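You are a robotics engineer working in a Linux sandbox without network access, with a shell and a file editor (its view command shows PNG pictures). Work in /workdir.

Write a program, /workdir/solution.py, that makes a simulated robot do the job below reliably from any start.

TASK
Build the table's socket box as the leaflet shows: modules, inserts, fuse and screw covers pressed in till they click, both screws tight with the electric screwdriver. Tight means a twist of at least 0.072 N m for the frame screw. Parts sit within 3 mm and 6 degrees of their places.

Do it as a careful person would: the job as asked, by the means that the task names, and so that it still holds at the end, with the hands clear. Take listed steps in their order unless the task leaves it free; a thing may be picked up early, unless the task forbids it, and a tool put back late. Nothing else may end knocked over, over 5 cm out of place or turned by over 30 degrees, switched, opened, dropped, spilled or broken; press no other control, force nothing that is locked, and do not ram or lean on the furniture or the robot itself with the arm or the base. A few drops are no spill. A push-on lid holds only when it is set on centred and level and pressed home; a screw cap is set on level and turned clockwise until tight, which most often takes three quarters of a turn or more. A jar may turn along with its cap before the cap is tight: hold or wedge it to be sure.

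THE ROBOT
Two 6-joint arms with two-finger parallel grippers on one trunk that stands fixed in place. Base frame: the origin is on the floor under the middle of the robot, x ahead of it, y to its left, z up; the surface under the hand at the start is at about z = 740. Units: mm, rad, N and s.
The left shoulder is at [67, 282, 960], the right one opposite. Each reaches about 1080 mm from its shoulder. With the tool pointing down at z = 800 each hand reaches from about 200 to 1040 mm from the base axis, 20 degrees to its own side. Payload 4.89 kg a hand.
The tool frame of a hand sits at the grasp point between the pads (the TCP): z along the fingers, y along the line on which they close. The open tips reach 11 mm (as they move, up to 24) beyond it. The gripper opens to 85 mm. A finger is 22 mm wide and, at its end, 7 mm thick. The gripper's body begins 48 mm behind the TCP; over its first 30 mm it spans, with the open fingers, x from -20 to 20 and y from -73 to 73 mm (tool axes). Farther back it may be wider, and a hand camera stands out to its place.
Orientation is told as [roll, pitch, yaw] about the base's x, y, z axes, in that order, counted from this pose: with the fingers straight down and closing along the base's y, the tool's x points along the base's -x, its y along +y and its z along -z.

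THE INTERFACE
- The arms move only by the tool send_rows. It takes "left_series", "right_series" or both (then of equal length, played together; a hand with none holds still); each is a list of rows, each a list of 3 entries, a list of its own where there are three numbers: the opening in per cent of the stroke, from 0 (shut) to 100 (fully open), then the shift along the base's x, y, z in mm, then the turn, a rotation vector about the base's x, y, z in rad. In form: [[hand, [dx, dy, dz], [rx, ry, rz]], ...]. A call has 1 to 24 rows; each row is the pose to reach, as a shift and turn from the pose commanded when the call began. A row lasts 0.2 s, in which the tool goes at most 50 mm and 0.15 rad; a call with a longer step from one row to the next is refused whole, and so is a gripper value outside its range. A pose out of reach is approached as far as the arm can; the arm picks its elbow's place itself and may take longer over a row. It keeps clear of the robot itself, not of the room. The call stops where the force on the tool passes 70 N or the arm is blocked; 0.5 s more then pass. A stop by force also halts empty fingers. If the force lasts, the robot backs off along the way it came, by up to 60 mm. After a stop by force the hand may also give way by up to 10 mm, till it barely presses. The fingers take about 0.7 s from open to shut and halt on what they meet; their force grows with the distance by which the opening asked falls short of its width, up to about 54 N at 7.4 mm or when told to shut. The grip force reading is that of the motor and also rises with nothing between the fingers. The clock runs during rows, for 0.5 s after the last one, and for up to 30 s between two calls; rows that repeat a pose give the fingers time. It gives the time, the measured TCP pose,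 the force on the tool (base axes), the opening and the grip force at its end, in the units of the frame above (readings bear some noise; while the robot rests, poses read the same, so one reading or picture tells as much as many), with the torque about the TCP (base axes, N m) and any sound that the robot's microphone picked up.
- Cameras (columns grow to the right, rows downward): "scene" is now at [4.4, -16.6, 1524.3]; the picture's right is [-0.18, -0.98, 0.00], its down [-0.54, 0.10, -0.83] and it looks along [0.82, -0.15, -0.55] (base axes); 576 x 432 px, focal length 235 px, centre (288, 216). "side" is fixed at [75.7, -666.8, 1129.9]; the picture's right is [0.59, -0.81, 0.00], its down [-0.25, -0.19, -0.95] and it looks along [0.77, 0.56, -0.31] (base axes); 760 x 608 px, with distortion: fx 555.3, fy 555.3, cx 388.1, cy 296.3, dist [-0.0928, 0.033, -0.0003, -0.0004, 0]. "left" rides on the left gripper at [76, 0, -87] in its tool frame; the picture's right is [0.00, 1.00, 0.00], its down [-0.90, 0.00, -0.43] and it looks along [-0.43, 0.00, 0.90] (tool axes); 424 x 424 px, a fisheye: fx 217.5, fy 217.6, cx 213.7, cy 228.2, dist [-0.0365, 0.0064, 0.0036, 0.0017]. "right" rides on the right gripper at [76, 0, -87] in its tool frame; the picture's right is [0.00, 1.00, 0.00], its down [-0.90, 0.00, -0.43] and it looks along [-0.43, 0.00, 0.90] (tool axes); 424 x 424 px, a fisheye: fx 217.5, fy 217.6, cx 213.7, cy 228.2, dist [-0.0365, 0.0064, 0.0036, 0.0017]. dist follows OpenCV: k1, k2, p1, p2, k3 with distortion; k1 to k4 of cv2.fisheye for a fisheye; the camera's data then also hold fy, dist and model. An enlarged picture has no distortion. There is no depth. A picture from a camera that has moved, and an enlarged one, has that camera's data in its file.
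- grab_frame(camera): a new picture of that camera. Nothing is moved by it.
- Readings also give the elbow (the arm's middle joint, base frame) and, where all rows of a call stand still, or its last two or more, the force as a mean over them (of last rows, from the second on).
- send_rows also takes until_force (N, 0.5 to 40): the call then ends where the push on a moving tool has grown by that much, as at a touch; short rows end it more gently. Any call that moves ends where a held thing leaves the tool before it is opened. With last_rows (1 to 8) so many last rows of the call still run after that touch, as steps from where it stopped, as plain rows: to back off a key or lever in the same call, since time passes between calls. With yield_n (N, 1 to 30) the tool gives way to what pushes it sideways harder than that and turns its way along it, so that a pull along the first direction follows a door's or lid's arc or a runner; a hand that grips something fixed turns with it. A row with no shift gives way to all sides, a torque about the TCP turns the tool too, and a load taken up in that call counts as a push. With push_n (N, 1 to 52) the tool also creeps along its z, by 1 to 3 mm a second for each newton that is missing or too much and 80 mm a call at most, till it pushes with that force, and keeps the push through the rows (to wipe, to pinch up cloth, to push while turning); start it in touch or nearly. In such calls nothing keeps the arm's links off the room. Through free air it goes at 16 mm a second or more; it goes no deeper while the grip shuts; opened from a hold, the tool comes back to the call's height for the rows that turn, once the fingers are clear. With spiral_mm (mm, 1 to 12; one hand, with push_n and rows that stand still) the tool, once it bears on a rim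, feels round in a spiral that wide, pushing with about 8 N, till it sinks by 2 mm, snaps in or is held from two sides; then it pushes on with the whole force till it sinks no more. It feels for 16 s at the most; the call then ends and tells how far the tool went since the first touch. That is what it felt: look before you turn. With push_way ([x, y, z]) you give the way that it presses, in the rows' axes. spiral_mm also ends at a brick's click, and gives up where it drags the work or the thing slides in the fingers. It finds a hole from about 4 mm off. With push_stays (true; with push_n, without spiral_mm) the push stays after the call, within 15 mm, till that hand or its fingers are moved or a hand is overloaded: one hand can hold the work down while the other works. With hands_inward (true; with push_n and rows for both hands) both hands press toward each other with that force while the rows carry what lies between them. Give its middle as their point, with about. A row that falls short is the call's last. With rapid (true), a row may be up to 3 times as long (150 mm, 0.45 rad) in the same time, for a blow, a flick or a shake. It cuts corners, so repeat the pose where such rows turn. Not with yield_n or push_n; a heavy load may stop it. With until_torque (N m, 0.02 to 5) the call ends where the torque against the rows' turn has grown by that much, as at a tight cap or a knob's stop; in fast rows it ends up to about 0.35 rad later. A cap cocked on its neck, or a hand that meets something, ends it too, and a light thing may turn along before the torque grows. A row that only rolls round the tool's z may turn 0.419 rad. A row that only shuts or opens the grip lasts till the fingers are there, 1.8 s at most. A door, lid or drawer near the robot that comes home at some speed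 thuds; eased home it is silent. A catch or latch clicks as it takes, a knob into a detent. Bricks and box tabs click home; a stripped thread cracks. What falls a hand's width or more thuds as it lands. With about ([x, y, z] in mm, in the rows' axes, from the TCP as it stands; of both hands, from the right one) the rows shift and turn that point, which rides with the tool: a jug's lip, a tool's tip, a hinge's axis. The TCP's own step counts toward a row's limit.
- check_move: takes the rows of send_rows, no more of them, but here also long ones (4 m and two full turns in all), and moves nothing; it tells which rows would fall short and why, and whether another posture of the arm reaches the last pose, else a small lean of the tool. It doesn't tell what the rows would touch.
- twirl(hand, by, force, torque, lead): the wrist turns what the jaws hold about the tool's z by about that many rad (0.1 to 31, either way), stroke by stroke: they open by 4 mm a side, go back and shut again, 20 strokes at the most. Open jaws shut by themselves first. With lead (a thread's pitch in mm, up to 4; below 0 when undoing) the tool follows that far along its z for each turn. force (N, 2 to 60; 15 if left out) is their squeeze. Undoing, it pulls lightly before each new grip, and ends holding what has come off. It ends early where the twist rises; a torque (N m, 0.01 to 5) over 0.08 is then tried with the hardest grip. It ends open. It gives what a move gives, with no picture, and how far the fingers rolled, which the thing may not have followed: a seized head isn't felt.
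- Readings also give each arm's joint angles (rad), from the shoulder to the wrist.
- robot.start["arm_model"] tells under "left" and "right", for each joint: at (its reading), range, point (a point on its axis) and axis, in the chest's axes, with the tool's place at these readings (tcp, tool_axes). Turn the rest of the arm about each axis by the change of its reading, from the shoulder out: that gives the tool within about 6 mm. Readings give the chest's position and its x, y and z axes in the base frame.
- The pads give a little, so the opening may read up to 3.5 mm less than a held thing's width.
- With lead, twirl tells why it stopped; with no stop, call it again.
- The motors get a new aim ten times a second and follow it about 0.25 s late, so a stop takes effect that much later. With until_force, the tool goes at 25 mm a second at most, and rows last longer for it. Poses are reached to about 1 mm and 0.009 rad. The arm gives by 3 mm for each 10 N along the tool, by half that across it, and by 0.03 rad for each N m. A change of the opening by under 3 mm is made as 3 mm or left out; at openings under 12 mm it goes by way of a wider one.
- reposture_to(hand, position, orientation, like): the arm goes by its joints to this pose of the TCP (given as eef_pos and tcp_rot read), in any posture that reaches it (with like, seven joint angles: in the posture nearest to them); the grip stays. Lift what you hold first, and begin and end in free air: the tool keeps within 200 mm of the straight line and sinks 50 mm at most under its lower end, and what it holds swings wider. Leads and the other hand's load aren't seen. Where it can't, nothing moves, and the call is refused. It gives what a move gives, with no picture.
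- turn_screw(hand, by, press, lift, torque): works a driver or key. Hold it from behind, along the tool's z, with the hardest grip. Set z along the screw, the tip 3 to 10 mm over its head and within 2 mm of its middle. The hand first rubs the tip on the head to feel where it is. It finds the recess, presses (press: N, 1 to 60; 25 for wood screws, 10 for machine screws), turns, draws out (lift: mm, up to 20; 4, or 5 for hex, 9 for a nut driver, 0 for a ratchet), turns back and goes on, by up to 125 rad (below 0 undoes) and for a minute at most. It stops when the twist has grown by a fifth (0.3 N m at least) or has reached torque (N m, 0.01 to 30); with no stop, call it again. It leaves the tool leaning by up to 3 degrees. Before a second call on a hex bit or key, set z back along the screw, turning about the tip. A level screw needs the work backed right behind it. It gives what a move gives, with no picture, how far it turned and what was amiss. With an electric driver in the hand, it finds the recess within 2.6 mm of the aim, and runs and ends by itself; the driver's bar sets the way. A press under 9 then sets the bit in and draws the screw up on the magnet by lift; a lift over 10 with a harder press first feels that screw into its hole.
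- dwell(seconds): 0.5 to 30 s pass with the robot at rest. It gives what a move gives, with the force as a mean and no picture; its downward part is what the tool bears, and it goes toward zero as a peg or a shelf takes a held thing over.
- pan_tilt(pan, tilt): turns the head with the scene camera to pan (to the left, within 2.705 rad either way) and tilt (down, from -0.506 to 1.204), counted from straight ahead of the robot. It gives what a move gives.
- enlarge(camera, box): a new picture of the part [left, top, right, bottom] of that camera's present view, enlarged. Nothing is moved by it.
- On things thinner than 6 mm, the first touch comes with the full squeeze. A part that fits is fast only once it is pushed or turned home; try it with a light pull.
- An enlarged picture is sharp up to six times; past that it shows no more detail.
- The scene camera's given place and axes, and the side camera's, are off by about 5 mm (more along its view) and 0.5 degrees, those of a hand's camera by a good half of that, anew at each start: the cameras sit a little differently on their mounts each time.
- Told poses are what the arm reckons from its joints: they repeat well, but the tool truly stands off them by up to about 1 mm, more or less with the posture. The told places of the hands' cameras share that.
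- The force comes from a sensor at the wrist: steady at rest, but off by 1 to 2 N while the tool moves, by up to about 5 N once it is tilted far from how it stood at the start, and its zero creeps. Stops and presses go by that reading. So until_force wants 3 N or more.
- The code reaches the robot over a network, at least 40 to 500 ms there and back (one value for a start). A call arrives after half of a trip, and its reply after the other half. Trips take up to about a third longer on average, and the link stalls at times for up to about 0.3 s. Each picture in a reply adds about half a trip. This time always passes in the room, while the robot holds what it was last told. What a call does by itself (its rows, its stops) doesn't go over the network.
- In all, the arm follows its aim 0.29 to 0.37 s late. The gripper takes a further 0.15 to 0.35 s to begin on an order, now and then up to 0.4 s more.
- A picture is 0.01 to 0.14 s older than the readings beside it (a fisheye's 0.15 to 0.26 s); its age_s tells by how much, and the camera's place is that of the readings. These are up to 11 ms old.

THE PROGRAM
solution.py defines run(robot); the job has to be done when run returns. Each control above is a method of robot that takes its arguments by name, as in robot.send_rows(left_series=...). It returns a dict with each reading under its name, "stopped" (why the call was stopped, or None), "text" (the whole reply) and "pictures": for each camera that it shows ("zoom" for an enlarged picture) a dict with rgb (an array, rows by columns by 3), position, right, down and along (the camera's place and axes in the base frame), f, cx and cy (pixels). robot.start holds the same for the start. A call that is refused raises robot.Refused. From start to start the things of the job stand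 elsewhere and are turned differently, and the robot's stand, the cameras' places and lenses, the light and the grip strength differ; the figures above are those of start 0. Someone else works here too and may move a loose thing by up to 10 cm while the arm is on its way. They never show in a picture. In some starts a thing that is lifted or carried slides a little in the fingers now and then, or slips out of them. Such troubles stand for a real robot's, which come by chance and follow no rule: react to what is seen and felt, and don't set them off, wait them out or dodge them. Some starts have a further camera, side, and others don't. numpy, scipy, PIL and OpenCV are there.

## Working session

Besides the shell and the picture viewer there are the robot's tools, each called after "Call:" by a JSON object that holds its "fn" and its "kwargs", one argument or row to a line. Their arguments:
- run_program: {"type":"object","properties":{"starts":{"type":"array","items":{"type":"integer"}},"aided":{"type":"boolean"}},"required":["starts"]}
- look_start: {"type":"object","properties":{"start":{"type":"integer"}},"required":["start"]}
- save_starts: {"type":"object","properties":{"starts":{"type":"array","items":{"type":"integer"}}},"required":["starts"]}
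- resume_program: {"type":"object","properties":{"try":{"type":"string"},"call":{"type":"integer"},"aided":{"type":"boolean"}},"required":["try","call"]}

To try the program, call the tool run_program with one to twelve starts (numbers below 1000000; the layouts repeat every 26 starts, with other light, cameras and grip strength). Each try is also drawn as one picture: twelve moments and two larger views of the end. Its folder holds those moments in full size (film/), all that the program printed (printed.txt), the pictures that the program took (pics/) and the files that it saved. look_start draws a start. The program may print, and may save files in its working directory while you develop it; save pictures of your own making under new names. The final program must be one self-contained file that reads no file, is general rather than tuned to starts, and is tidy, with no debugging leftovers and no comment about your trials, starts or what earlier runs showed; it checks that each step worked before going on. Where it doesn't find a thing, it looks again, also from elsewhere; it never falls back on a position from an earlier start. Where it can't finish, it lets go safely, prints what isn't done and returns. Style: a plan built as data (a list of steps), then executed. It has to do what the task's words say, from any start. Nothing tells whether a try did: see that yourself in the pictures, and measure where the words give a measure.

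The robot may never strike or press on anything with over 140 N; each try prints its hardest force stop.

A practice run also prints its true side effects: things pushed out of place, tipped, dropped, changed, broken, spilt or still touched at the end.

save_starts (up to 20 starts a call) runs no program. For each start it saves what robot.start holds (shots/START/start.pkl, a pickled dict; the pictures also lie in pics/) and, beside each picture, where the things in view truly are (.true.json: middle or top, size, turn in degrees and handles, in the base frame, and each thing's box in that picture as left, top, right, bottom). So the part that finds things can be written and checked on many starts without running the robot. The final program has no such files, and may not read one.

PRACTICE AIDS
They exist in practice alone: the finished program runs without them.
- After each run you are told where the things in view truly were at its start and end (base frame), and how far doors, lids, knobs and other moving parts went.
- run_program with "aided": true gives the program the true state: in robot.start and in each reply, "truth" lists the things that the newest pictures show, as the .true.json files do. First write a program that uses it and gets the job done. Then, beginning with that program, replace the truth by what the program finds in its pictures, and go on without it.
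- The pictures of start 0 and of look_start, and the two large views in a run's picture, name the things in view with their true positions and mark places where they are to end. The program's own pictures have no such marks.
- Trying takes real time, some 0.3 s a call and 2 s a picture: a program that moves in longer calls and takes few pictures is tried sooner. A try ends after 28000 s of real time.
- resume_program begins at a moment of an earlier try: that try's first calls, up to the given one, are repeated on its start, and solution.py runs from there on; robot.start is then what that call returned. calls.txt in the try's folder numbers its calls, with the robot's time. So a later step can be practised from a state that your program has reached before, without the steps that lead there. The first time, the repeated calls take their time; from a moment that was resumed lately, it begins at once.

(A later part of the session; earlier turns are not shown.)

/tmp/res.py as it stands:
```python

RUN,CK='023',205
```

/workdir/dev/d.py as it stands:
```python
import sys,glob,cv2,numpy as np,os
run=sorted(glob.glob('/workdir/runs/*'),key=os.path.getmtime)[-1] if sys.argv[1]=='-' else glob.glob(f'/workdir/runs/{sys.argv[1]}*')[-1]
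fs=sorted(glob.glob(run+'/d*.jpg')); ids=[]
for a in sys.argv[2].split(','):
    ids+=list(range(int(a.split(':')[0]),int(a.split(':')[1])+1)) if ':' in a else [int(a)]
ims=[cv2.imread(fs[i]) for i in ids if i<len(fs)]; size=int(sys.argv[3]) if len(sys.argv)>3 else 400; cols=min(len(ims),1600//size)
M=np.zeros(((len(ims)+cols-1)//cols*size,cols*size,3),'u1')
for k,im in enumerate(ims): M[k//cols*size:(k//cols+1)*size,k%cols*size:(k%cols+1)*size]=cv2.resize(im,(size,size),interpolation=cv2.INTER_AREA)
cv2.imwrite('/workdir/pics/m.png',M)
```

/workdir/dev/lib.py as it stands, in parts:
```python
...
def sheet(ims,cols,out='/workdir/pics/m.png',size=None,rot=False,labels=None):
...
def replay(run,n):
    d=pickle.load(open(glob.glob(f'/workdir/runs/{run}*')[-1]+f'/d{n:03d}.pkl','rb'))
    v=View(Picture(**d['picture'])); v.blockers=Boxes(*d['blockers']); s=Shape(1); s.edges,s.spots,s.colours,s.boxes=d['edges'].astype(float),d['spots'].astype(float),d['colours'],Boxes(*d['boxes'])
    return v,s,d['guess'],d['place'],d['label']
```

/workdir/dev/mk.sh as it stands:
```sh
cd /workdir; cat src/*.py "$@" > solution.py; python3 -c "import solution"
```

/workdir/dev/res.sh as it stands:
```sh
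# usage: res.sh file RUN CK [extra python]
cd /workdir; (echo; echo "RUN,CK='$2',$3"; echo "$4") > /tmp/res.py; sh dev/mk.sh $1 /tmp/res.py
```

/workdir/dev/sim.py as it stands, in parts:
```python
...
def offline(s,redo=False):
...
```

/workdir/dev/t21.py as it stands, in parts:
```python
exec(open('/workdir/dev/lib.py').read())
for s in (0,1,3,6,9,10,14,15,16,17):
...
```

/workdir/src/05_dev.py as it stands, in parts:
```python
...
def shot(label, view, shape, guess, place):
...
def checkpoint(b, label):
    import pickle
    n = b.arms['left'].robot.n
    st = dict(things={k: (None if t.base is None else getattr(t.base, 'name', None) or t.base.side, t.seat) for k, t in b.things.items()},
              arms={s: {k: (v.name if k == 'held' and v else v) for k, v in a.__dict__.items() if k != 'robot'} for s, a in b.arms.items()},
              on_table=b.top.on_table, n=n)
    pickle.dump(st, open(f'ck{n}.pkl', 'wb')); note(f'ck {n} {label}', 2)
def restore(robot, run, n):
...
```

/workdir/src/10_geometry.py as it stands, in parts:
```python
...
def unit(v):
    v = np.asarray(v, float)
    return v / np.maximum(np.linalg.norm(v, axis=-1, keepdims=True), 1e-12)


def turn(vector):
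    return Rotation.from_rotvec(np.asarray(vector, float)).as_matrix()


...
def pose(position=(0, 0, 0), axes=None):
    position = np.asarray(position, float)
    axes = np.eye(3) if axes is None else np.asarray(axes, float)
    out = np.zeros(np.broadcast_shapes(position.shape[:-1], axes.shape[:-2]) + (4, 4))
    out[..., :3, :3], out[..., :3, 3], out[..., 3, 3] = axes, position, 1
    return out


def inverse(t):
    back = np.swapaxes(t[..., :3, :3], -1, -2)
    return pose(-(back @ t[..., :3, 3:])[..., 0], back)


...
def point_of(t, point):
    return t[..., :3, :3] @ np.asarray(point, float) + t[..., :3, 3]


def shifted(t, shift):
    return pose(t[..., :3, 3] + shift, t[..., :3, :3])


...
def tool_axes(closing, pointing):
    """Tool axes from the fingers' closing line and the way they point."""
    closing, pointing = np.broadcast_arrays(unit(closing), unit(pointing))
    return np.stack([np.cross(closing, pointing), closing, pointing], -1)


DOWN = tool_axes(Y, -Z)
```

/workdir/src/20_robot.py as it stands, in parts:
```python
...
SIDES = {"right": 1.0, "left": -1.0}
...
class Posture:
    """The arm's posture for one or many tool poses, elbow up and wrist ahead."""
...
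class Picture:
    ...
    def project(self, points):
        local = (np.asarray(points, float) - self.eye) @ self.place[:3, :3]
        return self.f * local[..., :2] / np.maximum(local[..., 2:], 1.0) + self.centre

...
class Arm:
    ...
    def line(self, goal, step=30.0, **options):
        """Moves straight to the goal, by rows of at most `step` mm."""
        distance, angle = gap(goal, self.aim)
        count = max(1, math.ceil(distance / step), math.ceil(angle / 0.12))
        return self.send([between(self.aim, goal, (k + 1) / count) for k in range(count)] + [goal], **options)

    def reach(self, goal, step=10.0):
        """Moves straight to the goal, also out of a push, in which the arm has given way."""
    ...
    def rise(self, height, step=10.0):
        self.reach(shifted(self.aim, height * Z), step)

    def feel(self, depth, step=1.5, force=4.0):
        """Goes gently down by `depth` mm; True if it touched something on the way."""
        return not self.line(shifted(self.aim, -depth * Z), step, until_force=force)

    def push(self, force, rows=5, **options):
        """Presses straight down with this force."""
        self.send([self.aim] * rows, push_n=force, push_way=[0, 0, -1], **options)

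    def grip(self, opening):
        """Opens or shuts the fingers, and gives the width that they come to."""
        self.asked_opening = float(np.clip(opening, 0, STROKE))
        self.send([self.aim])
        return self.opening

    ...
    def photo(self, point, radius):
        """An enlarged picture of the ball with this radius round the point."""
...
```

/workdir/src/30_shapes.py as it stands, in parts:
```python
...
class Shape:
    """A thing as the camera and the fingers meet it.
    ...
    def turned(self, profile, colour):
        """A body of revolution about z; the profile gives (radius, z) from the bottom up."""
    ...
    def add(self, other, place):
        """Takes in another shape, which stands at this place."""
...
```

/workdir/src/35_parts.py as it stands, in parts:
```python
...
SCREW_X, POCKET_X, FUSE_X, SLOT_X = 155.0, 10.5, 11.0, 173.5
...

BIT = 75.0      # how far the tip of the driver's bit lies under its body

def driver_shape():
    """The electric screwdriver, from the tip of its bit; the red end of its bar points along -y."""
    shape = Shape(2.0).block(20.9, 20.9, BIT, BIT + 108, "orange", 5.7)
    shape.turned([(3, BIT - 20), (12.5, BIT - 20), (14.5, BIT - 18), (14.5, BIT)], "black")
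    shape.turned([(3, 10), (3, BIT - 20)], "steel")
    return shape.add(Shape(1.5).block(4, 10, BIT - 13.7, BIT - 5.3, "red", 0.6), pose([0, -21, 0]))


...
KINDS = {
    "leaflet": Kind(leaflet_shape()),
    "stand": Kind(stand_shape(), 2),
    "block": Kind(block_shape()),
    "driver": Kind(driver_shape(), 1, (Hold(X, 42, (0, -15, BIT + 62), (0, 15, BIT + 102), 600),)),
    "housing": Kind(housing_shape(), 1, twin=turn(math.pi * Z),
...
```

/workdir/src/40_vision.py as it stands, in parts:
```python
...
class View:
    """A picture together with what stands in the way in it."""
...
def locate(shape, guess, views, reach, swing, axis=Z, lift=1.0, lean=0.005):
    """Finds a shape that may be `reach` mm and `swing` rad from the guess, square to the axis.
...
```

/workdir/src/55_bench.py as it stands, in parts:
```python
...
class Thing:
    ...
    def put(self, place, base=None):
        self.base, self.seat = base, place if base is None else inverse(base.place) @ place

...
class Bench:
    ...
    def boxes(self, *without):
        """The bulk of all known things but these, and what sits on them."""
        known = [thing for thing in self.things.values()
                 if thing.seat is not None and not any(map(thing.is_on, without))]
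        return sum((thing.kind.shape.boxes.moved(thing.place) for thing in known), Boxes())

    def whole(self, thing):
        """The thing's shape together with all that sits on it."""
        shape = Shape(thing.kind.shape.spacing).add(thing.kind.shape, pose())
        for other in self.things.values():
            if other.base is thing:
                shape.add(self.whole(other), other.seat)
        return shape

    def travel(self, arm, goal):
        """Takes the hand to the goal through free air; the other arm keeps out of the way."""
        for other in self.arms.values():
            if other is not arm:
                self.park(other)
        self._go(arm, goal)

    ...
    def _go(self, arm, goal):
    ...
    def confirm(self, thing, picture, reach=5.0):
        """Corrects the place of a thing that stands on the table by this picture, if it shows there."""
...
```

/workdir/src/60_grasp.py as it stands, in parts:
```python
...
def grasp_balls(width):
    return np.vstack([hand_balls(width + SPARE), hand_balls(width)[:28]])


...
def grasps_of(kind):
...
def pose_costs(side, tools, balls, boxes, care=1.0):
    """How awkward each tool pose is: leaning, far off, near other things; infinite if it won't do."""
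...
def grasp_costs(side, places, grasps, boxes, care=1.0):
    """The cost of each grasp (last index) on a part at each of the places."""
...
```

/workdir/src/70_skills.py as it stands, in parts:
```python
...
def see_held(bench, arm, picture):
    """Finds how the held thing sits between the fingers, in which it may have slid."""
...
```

```bash
cd /workdir && cat > dev/t22.py <<'EOF'
exec(open('/workdir/dev/sim.py').read().split("if __name__")[0])
k=KINDS['driver']; G=grasps_of(k)
lean=np.degrees(np.arctan2(G.tools[:,1,2],-G.tools[:,2,2])).round()
for s in (0,1,3,6,9,10,14,15,16,17):
    b=offline(s); d=b['driver']; boxes=b.boxes(d)
    src=np.array([d.place,shifted(d.place,50*Z)])
    out=[]
    for side in SIDES:
        take=grasp_costs(side,src,G,boxes).max(0)
        H=b['housing'].place
        at=[grasp_costs(side,pose(point_of(H,(x,0,33)),turn(np.arange(24)[:,None]*math.tau/24*Z)),G,boxes).min(0) for x in (-155,155)]
        f=lambda c: sorted(set(lean[np.isfinite(c)].astype(int).tolist()))
        out.append(f'{side[0]} take {f(take)} both {f(at[0]+at[1])}' if np.isfinite(take).any() else f'{side[0]} -')
    print(s,out)
EOF
python3 dev/t22.py
```

```text
0 ['r take [30, 45, 60] both [-60, -45, 45, 60]', 'l -']
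1 ['r take [15, 30, 45, 60] both [-60, -45, -30, 30, 45, 60]', 'l -']
3 ['r take [15, 30, 45, 60] both [-60, -45, 45, 60]', 'l -']
6 ['r take [15, 30, 45, 60] both [-60, -45, -30, 30, 45, 60]', 'l -']
9 ['r take [15, 30, 45, 60] both [-60, -45, 45, 60]', 'l -']
10 ['r take [15, 30, 45, 60] both [-60, -45, -30, 30, 45, 60]', 'l -']
14 ['r take [15, 30, 45, 60] both [-60, -45, -30, -15, 15, 30, 45, 60]', 'l -']
15 ['r take [15, 30, 45, 60] both [-60, -45, -30, 30, 45, 60]', 'l -']
16 ['r take [15, 30, 45, 60] both [-60, -45, -30, -15, 15, 30, 45, 60]', 'l -']
17 ['r take [15, 30, 45, 60] both [-60, -45, 45, 60]', 'l -']
```

```bash
cd /workdir && cat > dev/e11.py <<'EOF'
VERBOSE=2
def run(robot):
    b=restore(robot,RUN,CK); d=b['driver']; st=b['stand']; arm=b.arms['right']
    for a in b.arms.values(): print(a.side,a.held,a.opening)
    arm.grip(85)
    # side look at driver
    for i,(dx,dz,lean) in enumerate(((-190,60,1.0),(-150,10,1.0))):
        tool=pose(d.place[:3,3]+(dx,0,BIT+dz),turn(-lean*Y)@DOWN)
        b.travel(arm,tool)
        view=View(arm.photo(point_of(d.place,(0,0,BIT+20)),110),b.boxes(st))
        place,score=locate(b.whole(st),st.place,[view],8,0.15)
        print('#',shot('stand',view,b.whole(st),st.place,place),score,(place-st.place)[:3,3].round(1)); st.put(place)
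        view=View(view.picture,b.boxes(d)); place,score=locate(d.kind.shape,d.place,[view],4,0.15,lift=3,lean=0.03)
        print('#',shot('driver',view,d.kind.shape,d.place,place),score,(inverse(st.place)@place).round(2)); 
    checkpoint(b,'looked')
    lean=math.radians(45); axes=turn(lean*X)@tool_axes(X,-Z)
    g=pose((0,0,BIT+84),axes); tool=d.place@g
    print('tool',tool.round(2),Posture('right',tool).ok,Posture('right',tool).roll)
    if tool[0,0]>0: g=g@pose(axes=turn(math.pi*Z)); tool=d.place@g
    arm.grip(70)
    b.travel(arm,tool@pose((0,0,-60)))
    view=View(arm.photo(point_of(d.place,(0,0,BIT+70)),70),b.boxes(d)); place,score=locate(d.kind.shape,d.place,[view],4,0.15,lift=3,lean=0.03)
    print('#',shot('driver',view,d.kind.shape,d.place,place),score,(inverse(st.place)@place).round(2))
    arm.line(tool,5,until_force=5); print(arm.stopped,arm.force)
    print('w',arm.grip(0),arm.force)
    d.put(d.place,arm); arm.held=d; checkpoint(b,'gripped')
    for k in range(3):
        arm.line(shifted(arm.aim,25*Z),5,until_force=15); print(arm.stopped,arm.force,arm.sounds)
        view=View(arm.photo(point_of(d.place,(0,0,25)),55),b.boxes(d)); shot('lift',view,d.kind.shape,d.place,d.place)
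    checkpoint(b,'lifted')
    print(arm.robot.last['text'])
    print([t for t in arm.robot.last.get('truth')or[] if 'driver' in t['name']])
EOF
sh dev/res.sh dev/e11.py 025 475
```

```text
(no output)
```

Call:
{"fn": "resume_program", "kwargs": {
  "try": "runs/025_start6",
  "call": 475,
  "aided": true
}}

```text
start 6: the program ran to its end; ended at 961 s after 17 calls; force stops 0; side effects: tbox driver power is still touched; picture: runs/029_start6/film.png
truly, at the start (base frame, mm): socket box housing middle [796.0, 59.0, 760.0], turned -94.0 degrees; power inlet middle [922.0, -59.0, 753.0], turned 177.0 degrees; cable grommet middle [709.0, -197.0, 753.0], turned -30.0 degrees; trim frame middle [710.0, 50.0, 745.0], turned -90.0 degrees; switch module middle [854.0, 348.0, 763.0], turned -163.0 degrees; mains module middle [669.0, 453.0, 762.0], turned 22.0 degrees; mains module middle [919.0, 504.0, 762.0], turned -17.0 degrees; charger module middle [888.0, 236.0, 762.0], turned 167.0 degrees; grey jack carrier middle [756.0, 309.0, 762.0], turned 27.0 degrees; beige jack carrier middle [751.0, 417.0, 762.0], turned -163.0 degrees; blue network insert middle [657.0, -360.0, 747.0], turned 164.0 degrees; yellow network insert middle [653.0, 29.0, 747.0], turned 171.0 degrees; purple video insert middle [746.0, -362.0, 747.0], turned 128.0 degrees; green audio insert middle [909.0, -5.0, 747.0], turned -148.0 degrees; fuse carrier middle [729.0, -267.0, 746.0], turned 6.0 degrees; frame screw middle [655.0, -110.0, 744.0], turned -58.0 degrees
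truly, at the end (base frame, mm): socket box housing middle [796.0, 59.0, 760.0], turned -93.0 degrees; power inlet middle [806.0, 232.0, 767.0], turned 87.0 degrees; cable grommet middle [785.0, -114.0, 767.0], turned -94.0 degrees; trim frame middle [796.0, 59.0, 785.0], turned -94.0 degrees; switch module middle [803.0, 181.0, 771.0], turned -93.0 degrees; mains module middle [800.0, 133.0, 770.0], turned -94.0 degrees; mains module middle [797.0, 84.0, 770.0], turned -94.0 degrees; charger module middle [794.0, 35.0, 770.0], turned 86.0 degrees; grey jack carrier middle [791.0, -14.0, 770.0], turned -94.0 degrees; beige jack carrier middle [788.0, -63.0, 770.0], turned 87.0 degrees; blue network insert middle [792.0, -4.0, 782.0], turned -94.0 degrees; yellow network insert middle [791.0, -25.0, 782.0], turned 86.0 degrees; purple video insert middle [789.0, -53.0, 782.0], turned -93.0 degrees; green audio insert middle [788.0, -74.0, 782.0], turned -93.0 degrees; fuse carrier middle [803.0, 170.0, 784.0], turned -168.0 degrees; frame screw middle [805.0, 214.0, 789.0], turned 122.0 degrees
right None 64.4
left None 17.2
# 0 0.7664258594919867 [-0.4 -0.  -0.7]
# 1 0.5923472453595294 [[ 1.   -0.01  0.   -0.45]
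 [ 0.01  1.   -0.    1.  ]
 [-0.    0.    1.    7.63]
 [ 0.    0.    0.    1.  ]]
# 2 0.6783201573000155 [-0.  -0.3 -0.1]
# 3 0.6388252156761987 [[ 1.   -0.    0.01 -1.03]
 [ 0.    1.   -0.01  2.21]
 [-0.01  0.01  1.    7.71]
 [ 0.    0.    0.    1.  ]]
ck 481 looked
tool [[ 6.6000e-01 -3.7000e-01  6.6000e-01  9.2038e+02]
 [-2.6000e-01 -9.3000e-01 -2.6000e-01 -2.4808e+02]
 [ 7.1000e-01  0.0000e+00 -7.1000e-01  9.4073e+02]
 [ 0.0000e+00  0.0000e+00  0.0000e+00  1.0000e+00]] True -2.763970775575903
# 4 0.7533145989814101 [[ 1.    0.01  0.   -0.33]
 [-0.01  1.   -0.    0.71]
 [-0.    0.    1.    7.86]
 [ 0.    0.    0.    1.  ]]
None [-0.4  1.6 -1.9]
w 41.9 [0.  1.2 0.3]
ck 486 gripped
None [ 0.   2.1 -5.5] []
None [-0.1  1.7 -5.2] []
None [ 0.1  1.8 -6.2] []
ck 492 lifted
1.94 times; it has an f, cx and cy of its own
[]
```

```bash
cd /workdir && python3 dev/d.py 029 0:7 400
```

```text
(no output)
```

View /workdir/pics/m.png

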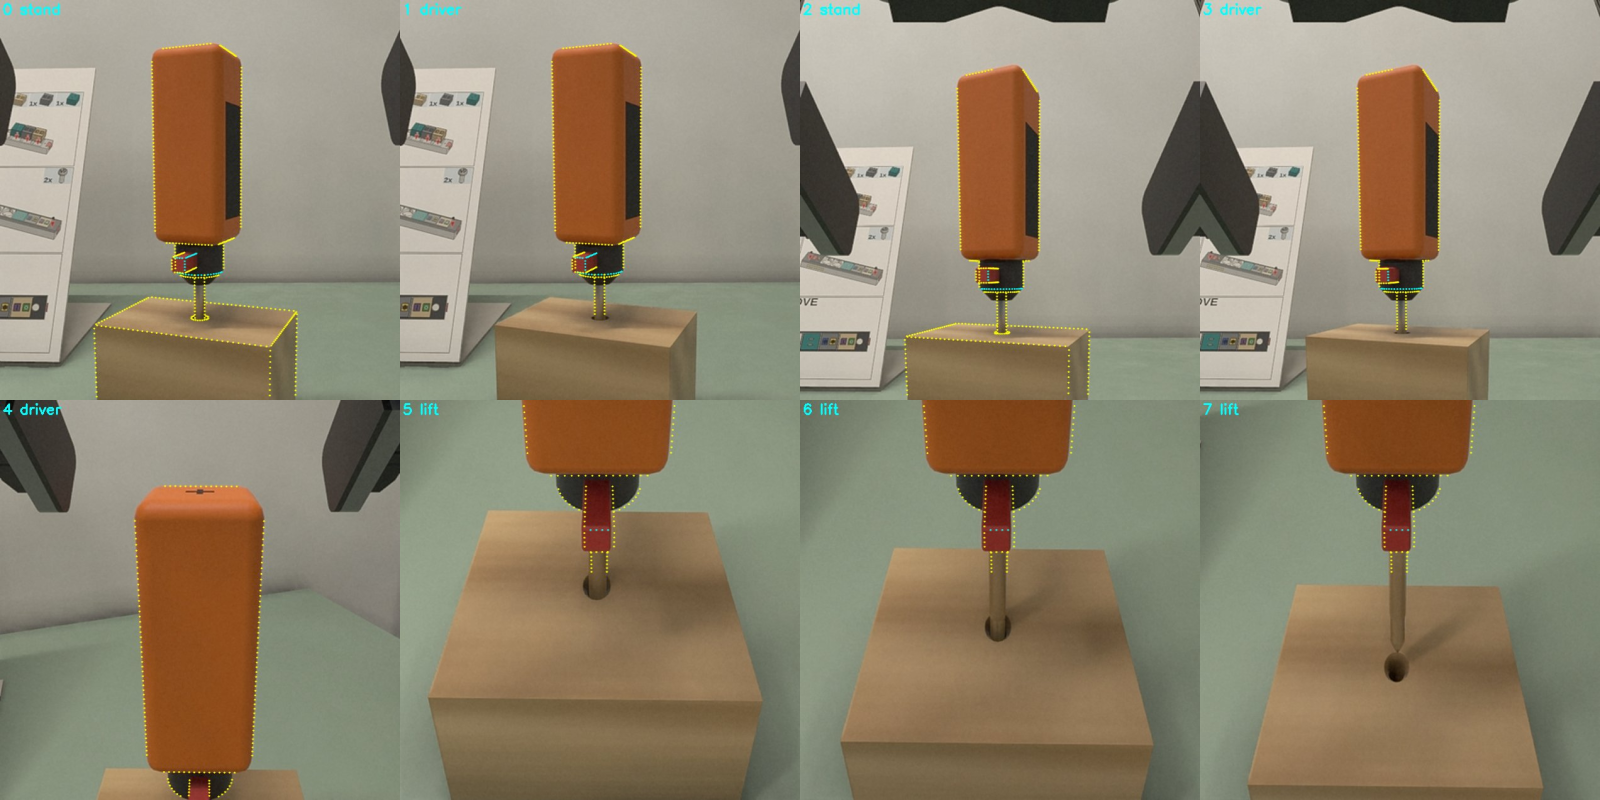

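```bash
cd /workdir && cat > dev/t23.py <<'EOF'
exec(open('/workdir/dev/lib.py').read())
v,s,g,p,l=replay('029',7); P=v.picture
im=cv2.resize(P.rgb,None,fx=3,fy=3,interpolation=cv2.INTER_CUBIC)
for z in range(-50,20,10):
    q=(P.project(point_of(g,(0,0,z)))+.5)*3-.5
    cv2.line(im,(int(q[0])+25,int(q[1])),(int(q[0])+50,int(q[1])),(255,255,0),1)
    print(z,q)
v2,s2,g2,_,_=replay('029',2)
im2=cv2.resize((255*(v2.picture.rgb/255)**0.6).astype('u1')[60:220,130:290],None,fx=6,fy=6,interpolation=cv2.INTER_CUBIC)
sheet([im[200:1100,300:1000],im2],2,rot=True)
print(P.rgb.shape,g[:3,3])
EOF
python3 dev/t23.py
```

```text
-50 [638.08 410.05]
-40 [638.06 456.4 ]
-30 [638.05 504.59]
-20 [638.04 554.73]
-10 [638.03 606.96]
0 [638.01 661.4 ]
10 [638.   718.19]
(424, 424, 3) [ 920.69 -249.48  856.03]
```

View /workdir/pics/m.png

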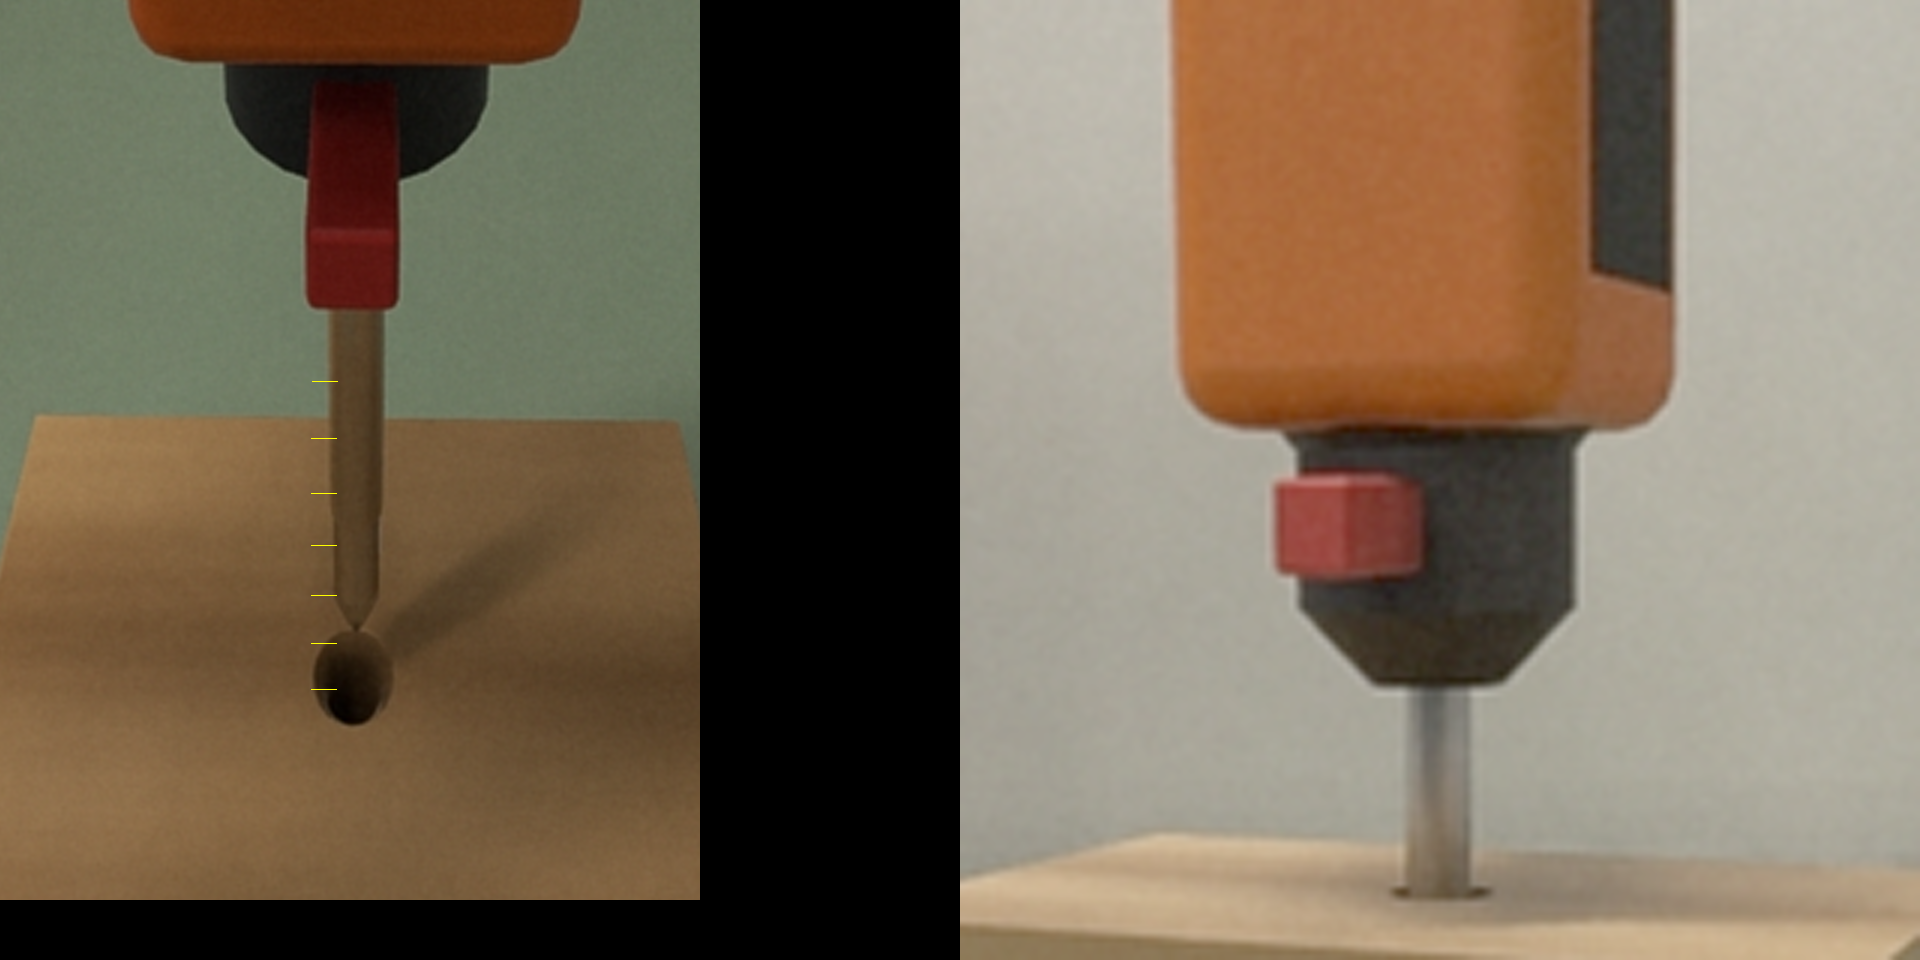

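```bash
cd /workdir && python3 - <<'EOF'
import re
p='src/35_parts.py'; s=open(p).read()
s=s.replace('BIT = 75.0 ','BIT = 112.5 ')
s=s.replace('''    shape.turned([(3, BIT - 20), (12.5, BIT - 20), (14.5, BIT - 18), (14.5, BIT)], "black")
    shape.turned([(3, 10), (3, BIT - 20)], "steel")
''','''    shape.turned([(3, BIT - 25), (6.3, BIT - 25), (13.3, BIT - 17.5), (13.3, BIT)], "black")
    shape.add(Shape(1.0).turned([(0, 0), (2.9, 5), (2.9, 22), (3.1, 22.5), (3.1, BIT - 25)], "steel"), pose())
''')
open(p,'w').write(s)
EOF
cat > dev/e12.py <<'EOF'
VERBOSE=2
def run(robot):
    b=restore(robot,RUN,CK); d=b['driver']; st=b['stand']; arm=b.arms['right']; L=b.arms['left']
    d.seat=d.seat@pose((0,0,-37.5))
    arm.rise(25)
    see_held(b,arm,arm.photo(point_of(d.place,(0,0,60)),55))
    sc=b['screw 1']; head=point_of(b['frame'].place,(-SCREW_X if b['frame'].place[1,0]<0 else SCREW_X,0,5.5)); print('screw',sc.place[:3,3],head)
    head=sc.place[:3,3]+9.5*Z
    places=pose(head+8*Z,turn(np.arange(72)[:,None]*math.tau/72*Z)); tools=places@inverse(d.seat)
    costs=pose_costs('right',tools,grasp_balls(42),b.boxes(d)); k=costs.argmin(); print(costs[k],tools[k].round(2))
    b.travel(arm,shifted(tools[k],25*Z)); arm.reach(tools[k])
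    p=arm.photo(head,25); view=View(p,b.boxes(d)); shot('over',view,d.kind.shape,d.place,d.place)
    see_held(b,arm,arm.photo(head+40*Z,55))
    H=b['housing']; b.confirm(H,p,3)
    # cross view
    L.grip(85)
    look=unit(np.array([0.1,-1,-0.0])); ax=turn(math.atan2(look[1],look[0])*Z)@turn(-0.75*Y)@DOWN
    eye=head-150*ax@np.array([-math.sin(.3),0,math.cos(.3)]); tool=pose(eye-ax@L.mount[:3,3],ax); print(Posture('left',tool).ok,tool[:3,3])
    b._go(L,tool)
    for r in (20,):
        view=View(L.photo(head+5*Z,r),b.boxes(d)); shot('cross',view,d.kind.shape,d.place,d.place); shot('cross',View(view.picture,b.boxes(sc)),sc.kind.shape,sc.place,sc.place)
    checkpoint(b,'over')
EOF
sh dev/res.sh dev/e12.py 029 492
```

```text
(no output)
```

Call:
{"fn": "resume_program", "kwargs": {
  "try": "runs/029_start6",
  "call": 492,
  "aided": true
}}

```text
start 6: the program ran to its end; ended at 975 s after 9 calls; force stops 0; side effects: tbox driver power is still touched; picture: runs/030_start6/film.png
truly, at the start (base frame, mm): socket box housing middle [796.0, 59.0, 760.0], turned -94.0 degrees; power inlet middle [922.0, -59.0, 753.0], turned 177.0 degrees; cable grommet middle [709.0, -197.0, 753.0], turned -30.0 degrees; trim frame middle [710.0, 50.0, 745.0], turned -90.0 degrees; switch module middle [854.0, 348.0, 763.0], turned -163.0 degrees; mains module middle [669.0, 453.0, 762.0], turned 22.0 degrees; mains module middle [919.0, 504.0, 762.0], turned -17.0 degrees; charger module middle [888.0, 236.0, 762.0], turned 167.0 degrees; grey jack carrier middle [756.0, 309.0, 762.0], turned 27.0 degrees; beige jack carrier middle [751.0, 417.0, 762.0], turned -163.0 degrees; blue network insert middle [657.0, -360.0, 747.0], turned 164.0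 degrees; yellow network insert middle [653.0, 29.0, 747.0], turned 171.0 degrees; purple video insert middle [746.0, -362.0, 747.0], turned 128.0 degrees; green audio insert middle [909.0, -5.0, 747.0], turned -148.0 degrees; fuse carrier middle [729.0, -267.0, 746.0], turned 6.0 degrees; frame screw middle [655.0, -110.0, 744.0], turned -58.0 degrees
truly, at the end (base frame, mm): socket box housing middle [796.0, 59.0, 760.0], turned -93.0 degrees; power inlet middle [806.0, 232.0, 767.0], turned 87.0 degrees; trim frame middle [796.0, 59.0, 785.0], turned -94.0 degrees; switch module middle [803.0, 181.0, 771.0], turned -93.0 degrees; mains module middle [800.0, 133.0, 770.0], turned -94.0 degrees; mains module middle [797.0, 84.0, 770.0], turned -94.0 degrees; charger module middle [794.0, 35.0, 770.0], turned 86.0 degrees; grey jack carrier middle [791.0, -14.0, 770.0], turned -94.0 degrees; beige jack carrier middle [788.0, -63.0, 770.0], turned 87.0 degrees; blue network insert middle [792.0, -4.0, 782.0], turned -94.0 degrees; yellow network insert middle [791.0, -25.0, 782.0], turned 86.0 degrees; purple video insert middle [789.0, -53.0, 782.0], turned -93.0 degrees; green audio insert middle [788.0, -74.0, 782.0], turned -93.0 degrees; fuse carrier middle [803.0, 170.0, 784.0], turned -168.0 degrees; frame screw middle [805.0, 214.0, 789.0], turned 122.0 degrees; screw cover middle [814.0, -376.0, 745.0], turned -71.0 degrees
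  #0 held 0.78 [-0.1  0.6 -0. ] 0.0 
screw [805.35859273 213.28560525 784.27845635] [805.32553035 213.31483684 790.07828845]
1.0981904855406917 [[-6.1000e-01 -5.0000e-01  6.1000e-01  8.0539e+02]
 [-3.5000e-01  8.7000e-01  3.5000e-01  2.1314e+02]
 [-7.1000e-01 -0.0000e+00 -7.1000e-01  9.9864e+02]
 [ 0.0000e+00  0.0000e+00  0.0000e+00  1.0000e+00]]
  #2 held 0.75 [-0.1  0.2 -0. ] 0.0 true-est [ -0.3   0.4 -12.5] tilt 0/0
  #3 confirm housing 0.81 [ 0.2 -0.1  0.2]
True [802.42420534 228.5596532  856.43040496]
ck 501 over
```

```bash
cd /workdir && python3 dev/d.py 030 0:5 530
```

```text
(no output)
```

View /workdir/pics/m.png

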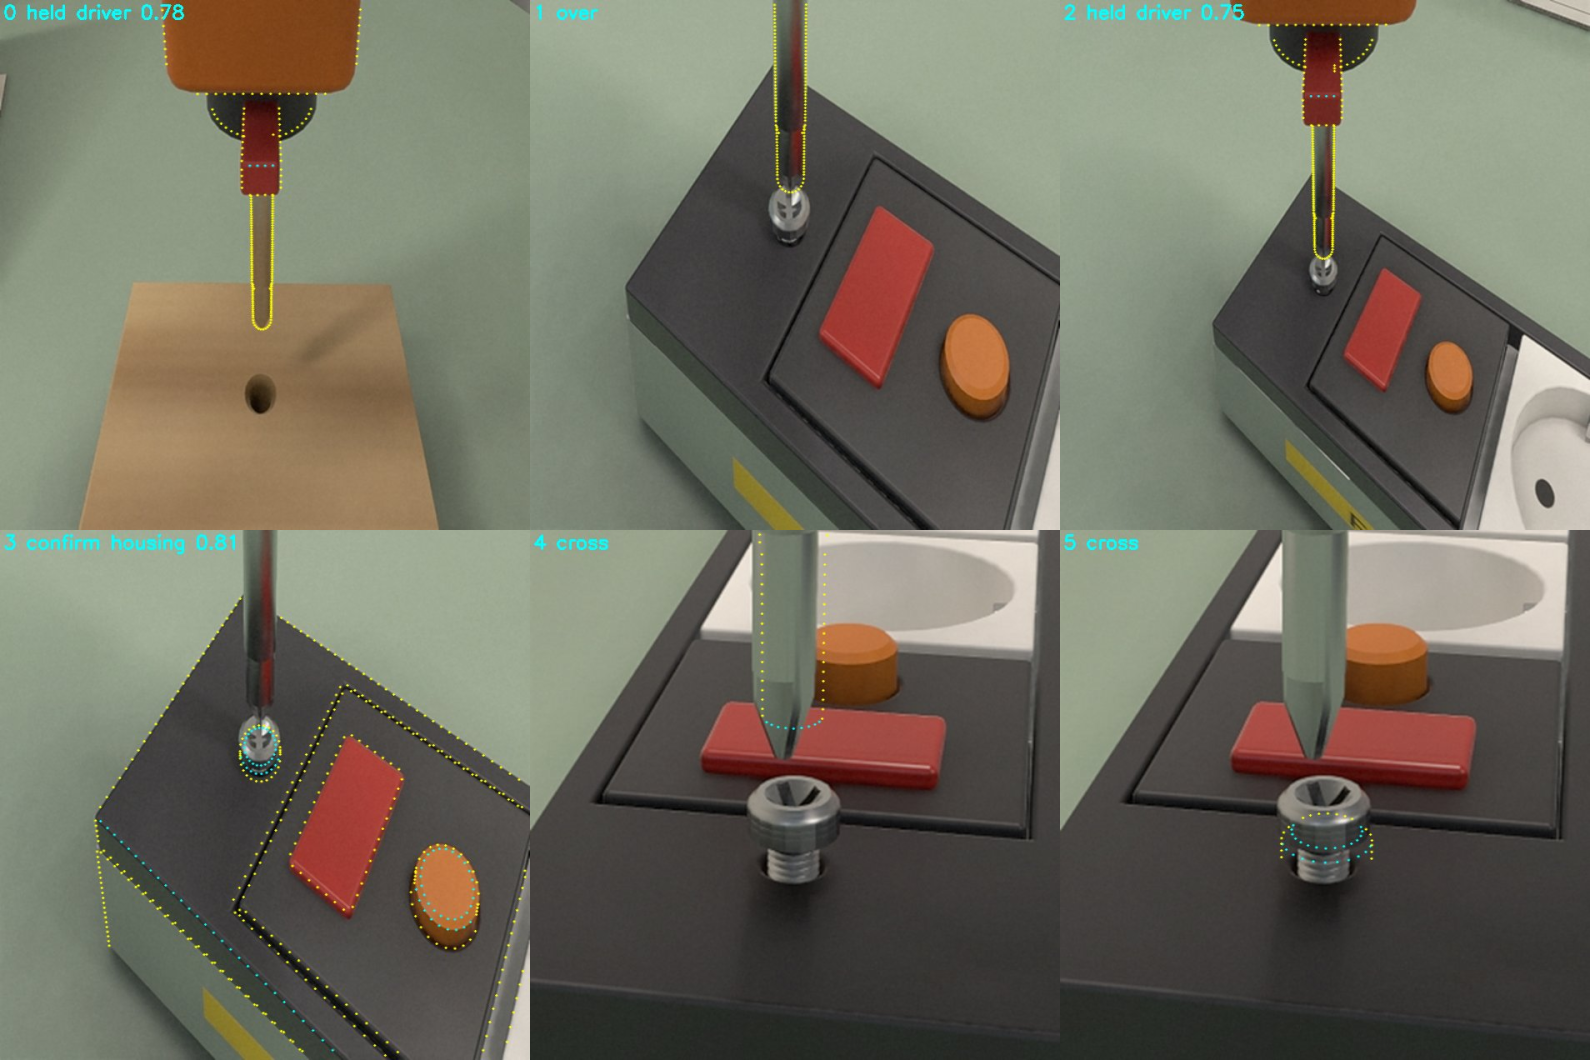

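```bash
cd /workdir && cat > dev/e13.py <<'EOF'
VERBOSE=2
def run(robot):
    b=restore(robot,RUN,CK); d=b['driver']; arm=b.arms['right']; L=b.arms['left']; sc=b['screw 1']; head=sc.place[:3,3]+9.5*Z
    def show(l):
        r=arm.robot.last; print(l,'tip',d.place[:3,3].round(2),'F',arm.force,'T',r['right_wrist_torque'],(arm.stopped or '')[:50],arm.sounds); arm.sounds.clear()
        view=View(L.photo(head+5*Z,20),b.boxes(d)); shot(l,view,d.kind.shape,d.place,d.place)
    show('start'); arm.feel(12,0.8,3); show('touch')
    for f in (5,8,12,12,12,12,16,16):
        arm.push(f,rows=6); show(f'push {f}')
    print(arm.text)
    arm.rise(15); show('up'); checkpoint(b,'end')
EOF
sh dev/res.sh dev/e13.py 030 501
```

```text
(no output)
```

Call:
{"fn": "resume_program", "kwargs": {
  "try": "runs/030_start6",
  "call": 501,
  "aided": true
}}

```text
start 6: the program ran to its end; ended at 999 s after 22 calls; force stops 0; side effects: tbox driver power is still touched; picture: runs/031_start6/film.png
truly, at the start (base frame, mm): socket box housing middle [796.0, 59.0, 760.0], turned -94.0 degrees; power inlet middle [922.0, -59.0, 753.0], turned 177.0 degrees; cable grommet middle [709.0, -197.0, 753.0], turned -30.0 degrees; trim frame middle [710.0, 50.0, 745.0], turned -90.0 degrees; switch module middle [854.0, 348.0, 763.0], turned -163.0 degrees; mains module middle [669.0, 453.0, 762.0], turned 22.0 degrees; mains module middle [919.0, 504.0, 762.0], turned -17.0 degrees; charger module middle [888.0, 236.0, 762.0], turned 167.0 degrees; grey jack carrier middle [756.0, 309.0, 762.0], turned 27.0 degrees; beige jack carrier middle [751.0, 417.0, 762.0], turned -163.0 degrees; blue network insert middle [657.0, -360.0, 747.0], turned 164.0 degrees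; yellow network insert middle [653.0, 29.0, 747.0], turned 171.0 degrees; purple video insert middle [746.0, -362.0, 747.0], turned 128.0 degrees; green audio insert middle [909.0, -5.0, 747.0], turned -148.0 degrees; fuse carrier middle [729.0, -267.0, 746.0], turned 6.0 degrees; frame screw middle [655.0, -110.0, 744.0], turned -58.0 degrees
truly, at the end (base frame, mm): socket box housing middle [796.0, 59.0, 760.0], turned -93.0 degrees; power inlet middle [806.0, 232.0, 767.0], turned 87.0 degrees; trim frame middle [796.0, 59.0, 785.0], turned -94.0 degrees; switch module middle [803.0, 181.0, 771.0], turned -93.0 degrees; mains module middle [800.0, 133.0, 770.0], turned -94.0 degrees; mains module middle [797.0, 84.0, 770.0], turned -94.0 degrees; charger module middle [794.0, 35.0, 770.0], turned 86.0 degrees; grey jack carrier middle [791.0, -14.0, 770.0], turned -94.0 degrees; beige jack carrier middle [788.0, -63.0, 770.0], turned 87.0 degrees; blue network insert middle [792.0, -4.0, 782.0], turned -94.0 degrees; yellow network insert middle [791.0, -25.0, 782.0], turned 86.0 degrees; purple video insert middle [789.0, -53.0, 782.0], turned -93.0 degrees; green audio insert middle [788.0, -74.0, 782.0], turned -93.0 degrees; fuse carrier middle [803.0, 170.0, 784.0], turned -168.0 degrees; frame screw middle [805.0, 214.0, 785.0], turned -2.0 degrees; screw cover middle [854.0, -481.0, 745.0], turned 36.0 degrees
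start tip [805.27 213.63 801.5 ] F [-1.6  0.8 -4.9] T [-0.04, -0.33, -0.14]  []
touch tip [804.39 213.17 794.5 ] F [-1.7  0.9 -3.9] T [0.03, -0.23, -0.07] stopped in row 13 (right hand): the force on the t []
push 5 tip [804.15 213.21 794.1 ] F [-2.4  0.8  1.8] T [-0.04, -0.1, -0.08]  []
push 8 tip [804.66 213.39 793.  ] F [-2.4  0.7  3.7] T [-0.03, -0.08, -0.07]  []
push 12 tip [804.9  213.58 791.1 ] F [-2.4  0.5  7.1] T [-0.03, -0.04, -0.04]  []
push 12 tip [804.8  213.73 790.5 ] F [-2.6  0.1  8.8] T [-0.13, -0.08, 0.47]  ['heard: click']
push 12 tip [805.31 213.86 790.5 ] F [-2.6 -0.2  9.3] T [-0.03, -0.06, 0.2]  []
push 12 tip [805.44 213.98 790.4 ] F [-2.2  0.1  8.6] T [0.03, -0.11, 0.1]  []
push 16 tip [805.55 214.18 790.41] F [-2.4 -0.2 13. ] T [0.01, -0.09, 0.12]  []
push 16 tip [805.93 214.49 790.41] F [-2.5  0.1 12.8] T [0.03, -0.14, -0.01]  []
clock: 994.9
left_eef_pos: [802.1, 228.5, 857.0]
left_tcp_rot: [-0.002, -0.745, -1.47]
left_wrist_force: [1.9, -0.7, -0.8]
left_mean force: [1.77, -0.78, -0.69]
left_wrist_torque: [-0.02, 0.23, -0.19]
left_grip_width: 85.1
left_finger_force: 0.1
left_joint angles: [-0.147, 0.766, 0.0, 1.422, 2.145, 0.826, -1.634]
left_elbow: [353.1, 456.1, 1266.3]
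right_eef_pos: [804.7, 212.9, 987.2]
right_tcp_rot: [-0.001, -0.796, 0.522]
right_wrist_force: [-2.5, 0.1, 12.8]
right_mean force: [-2.35, 0.33, 12.75]
right_wrist_torque: [0.03, -0.14, -0.01]
right_grip_width: 41.9
right_finger_force: 48.4
right_joint angles: [0.578, 0.976, 0.0, 0.888, 2.658, 1.611, 0.038]
right_elbow: [350.8, -222.0, 1198.0]
right joints allow a turn about the tool's z of: [2.967, -2.967]
chest position: [-0.4, -0.1, 960.0]
chest axes: [[1.0, 0.0, 0.0004], [0.0, 1.0, 0.0001], [-0.0004, -0.0001, 1.0]]
head pan, tilt: [0.026, 0.775]
stops so far: 1, the hardest at 70 N
up tip [806.67 214.4  804.92] F [-1.5  0.8 -6.3] T [0.09, -0.49, -0.11]  []
ck 523 end
```

```bash
cd /workdir && python3 dev/d.py 031 0,1,3,4,5,6,9,10 400
```

```text
(no output)
```

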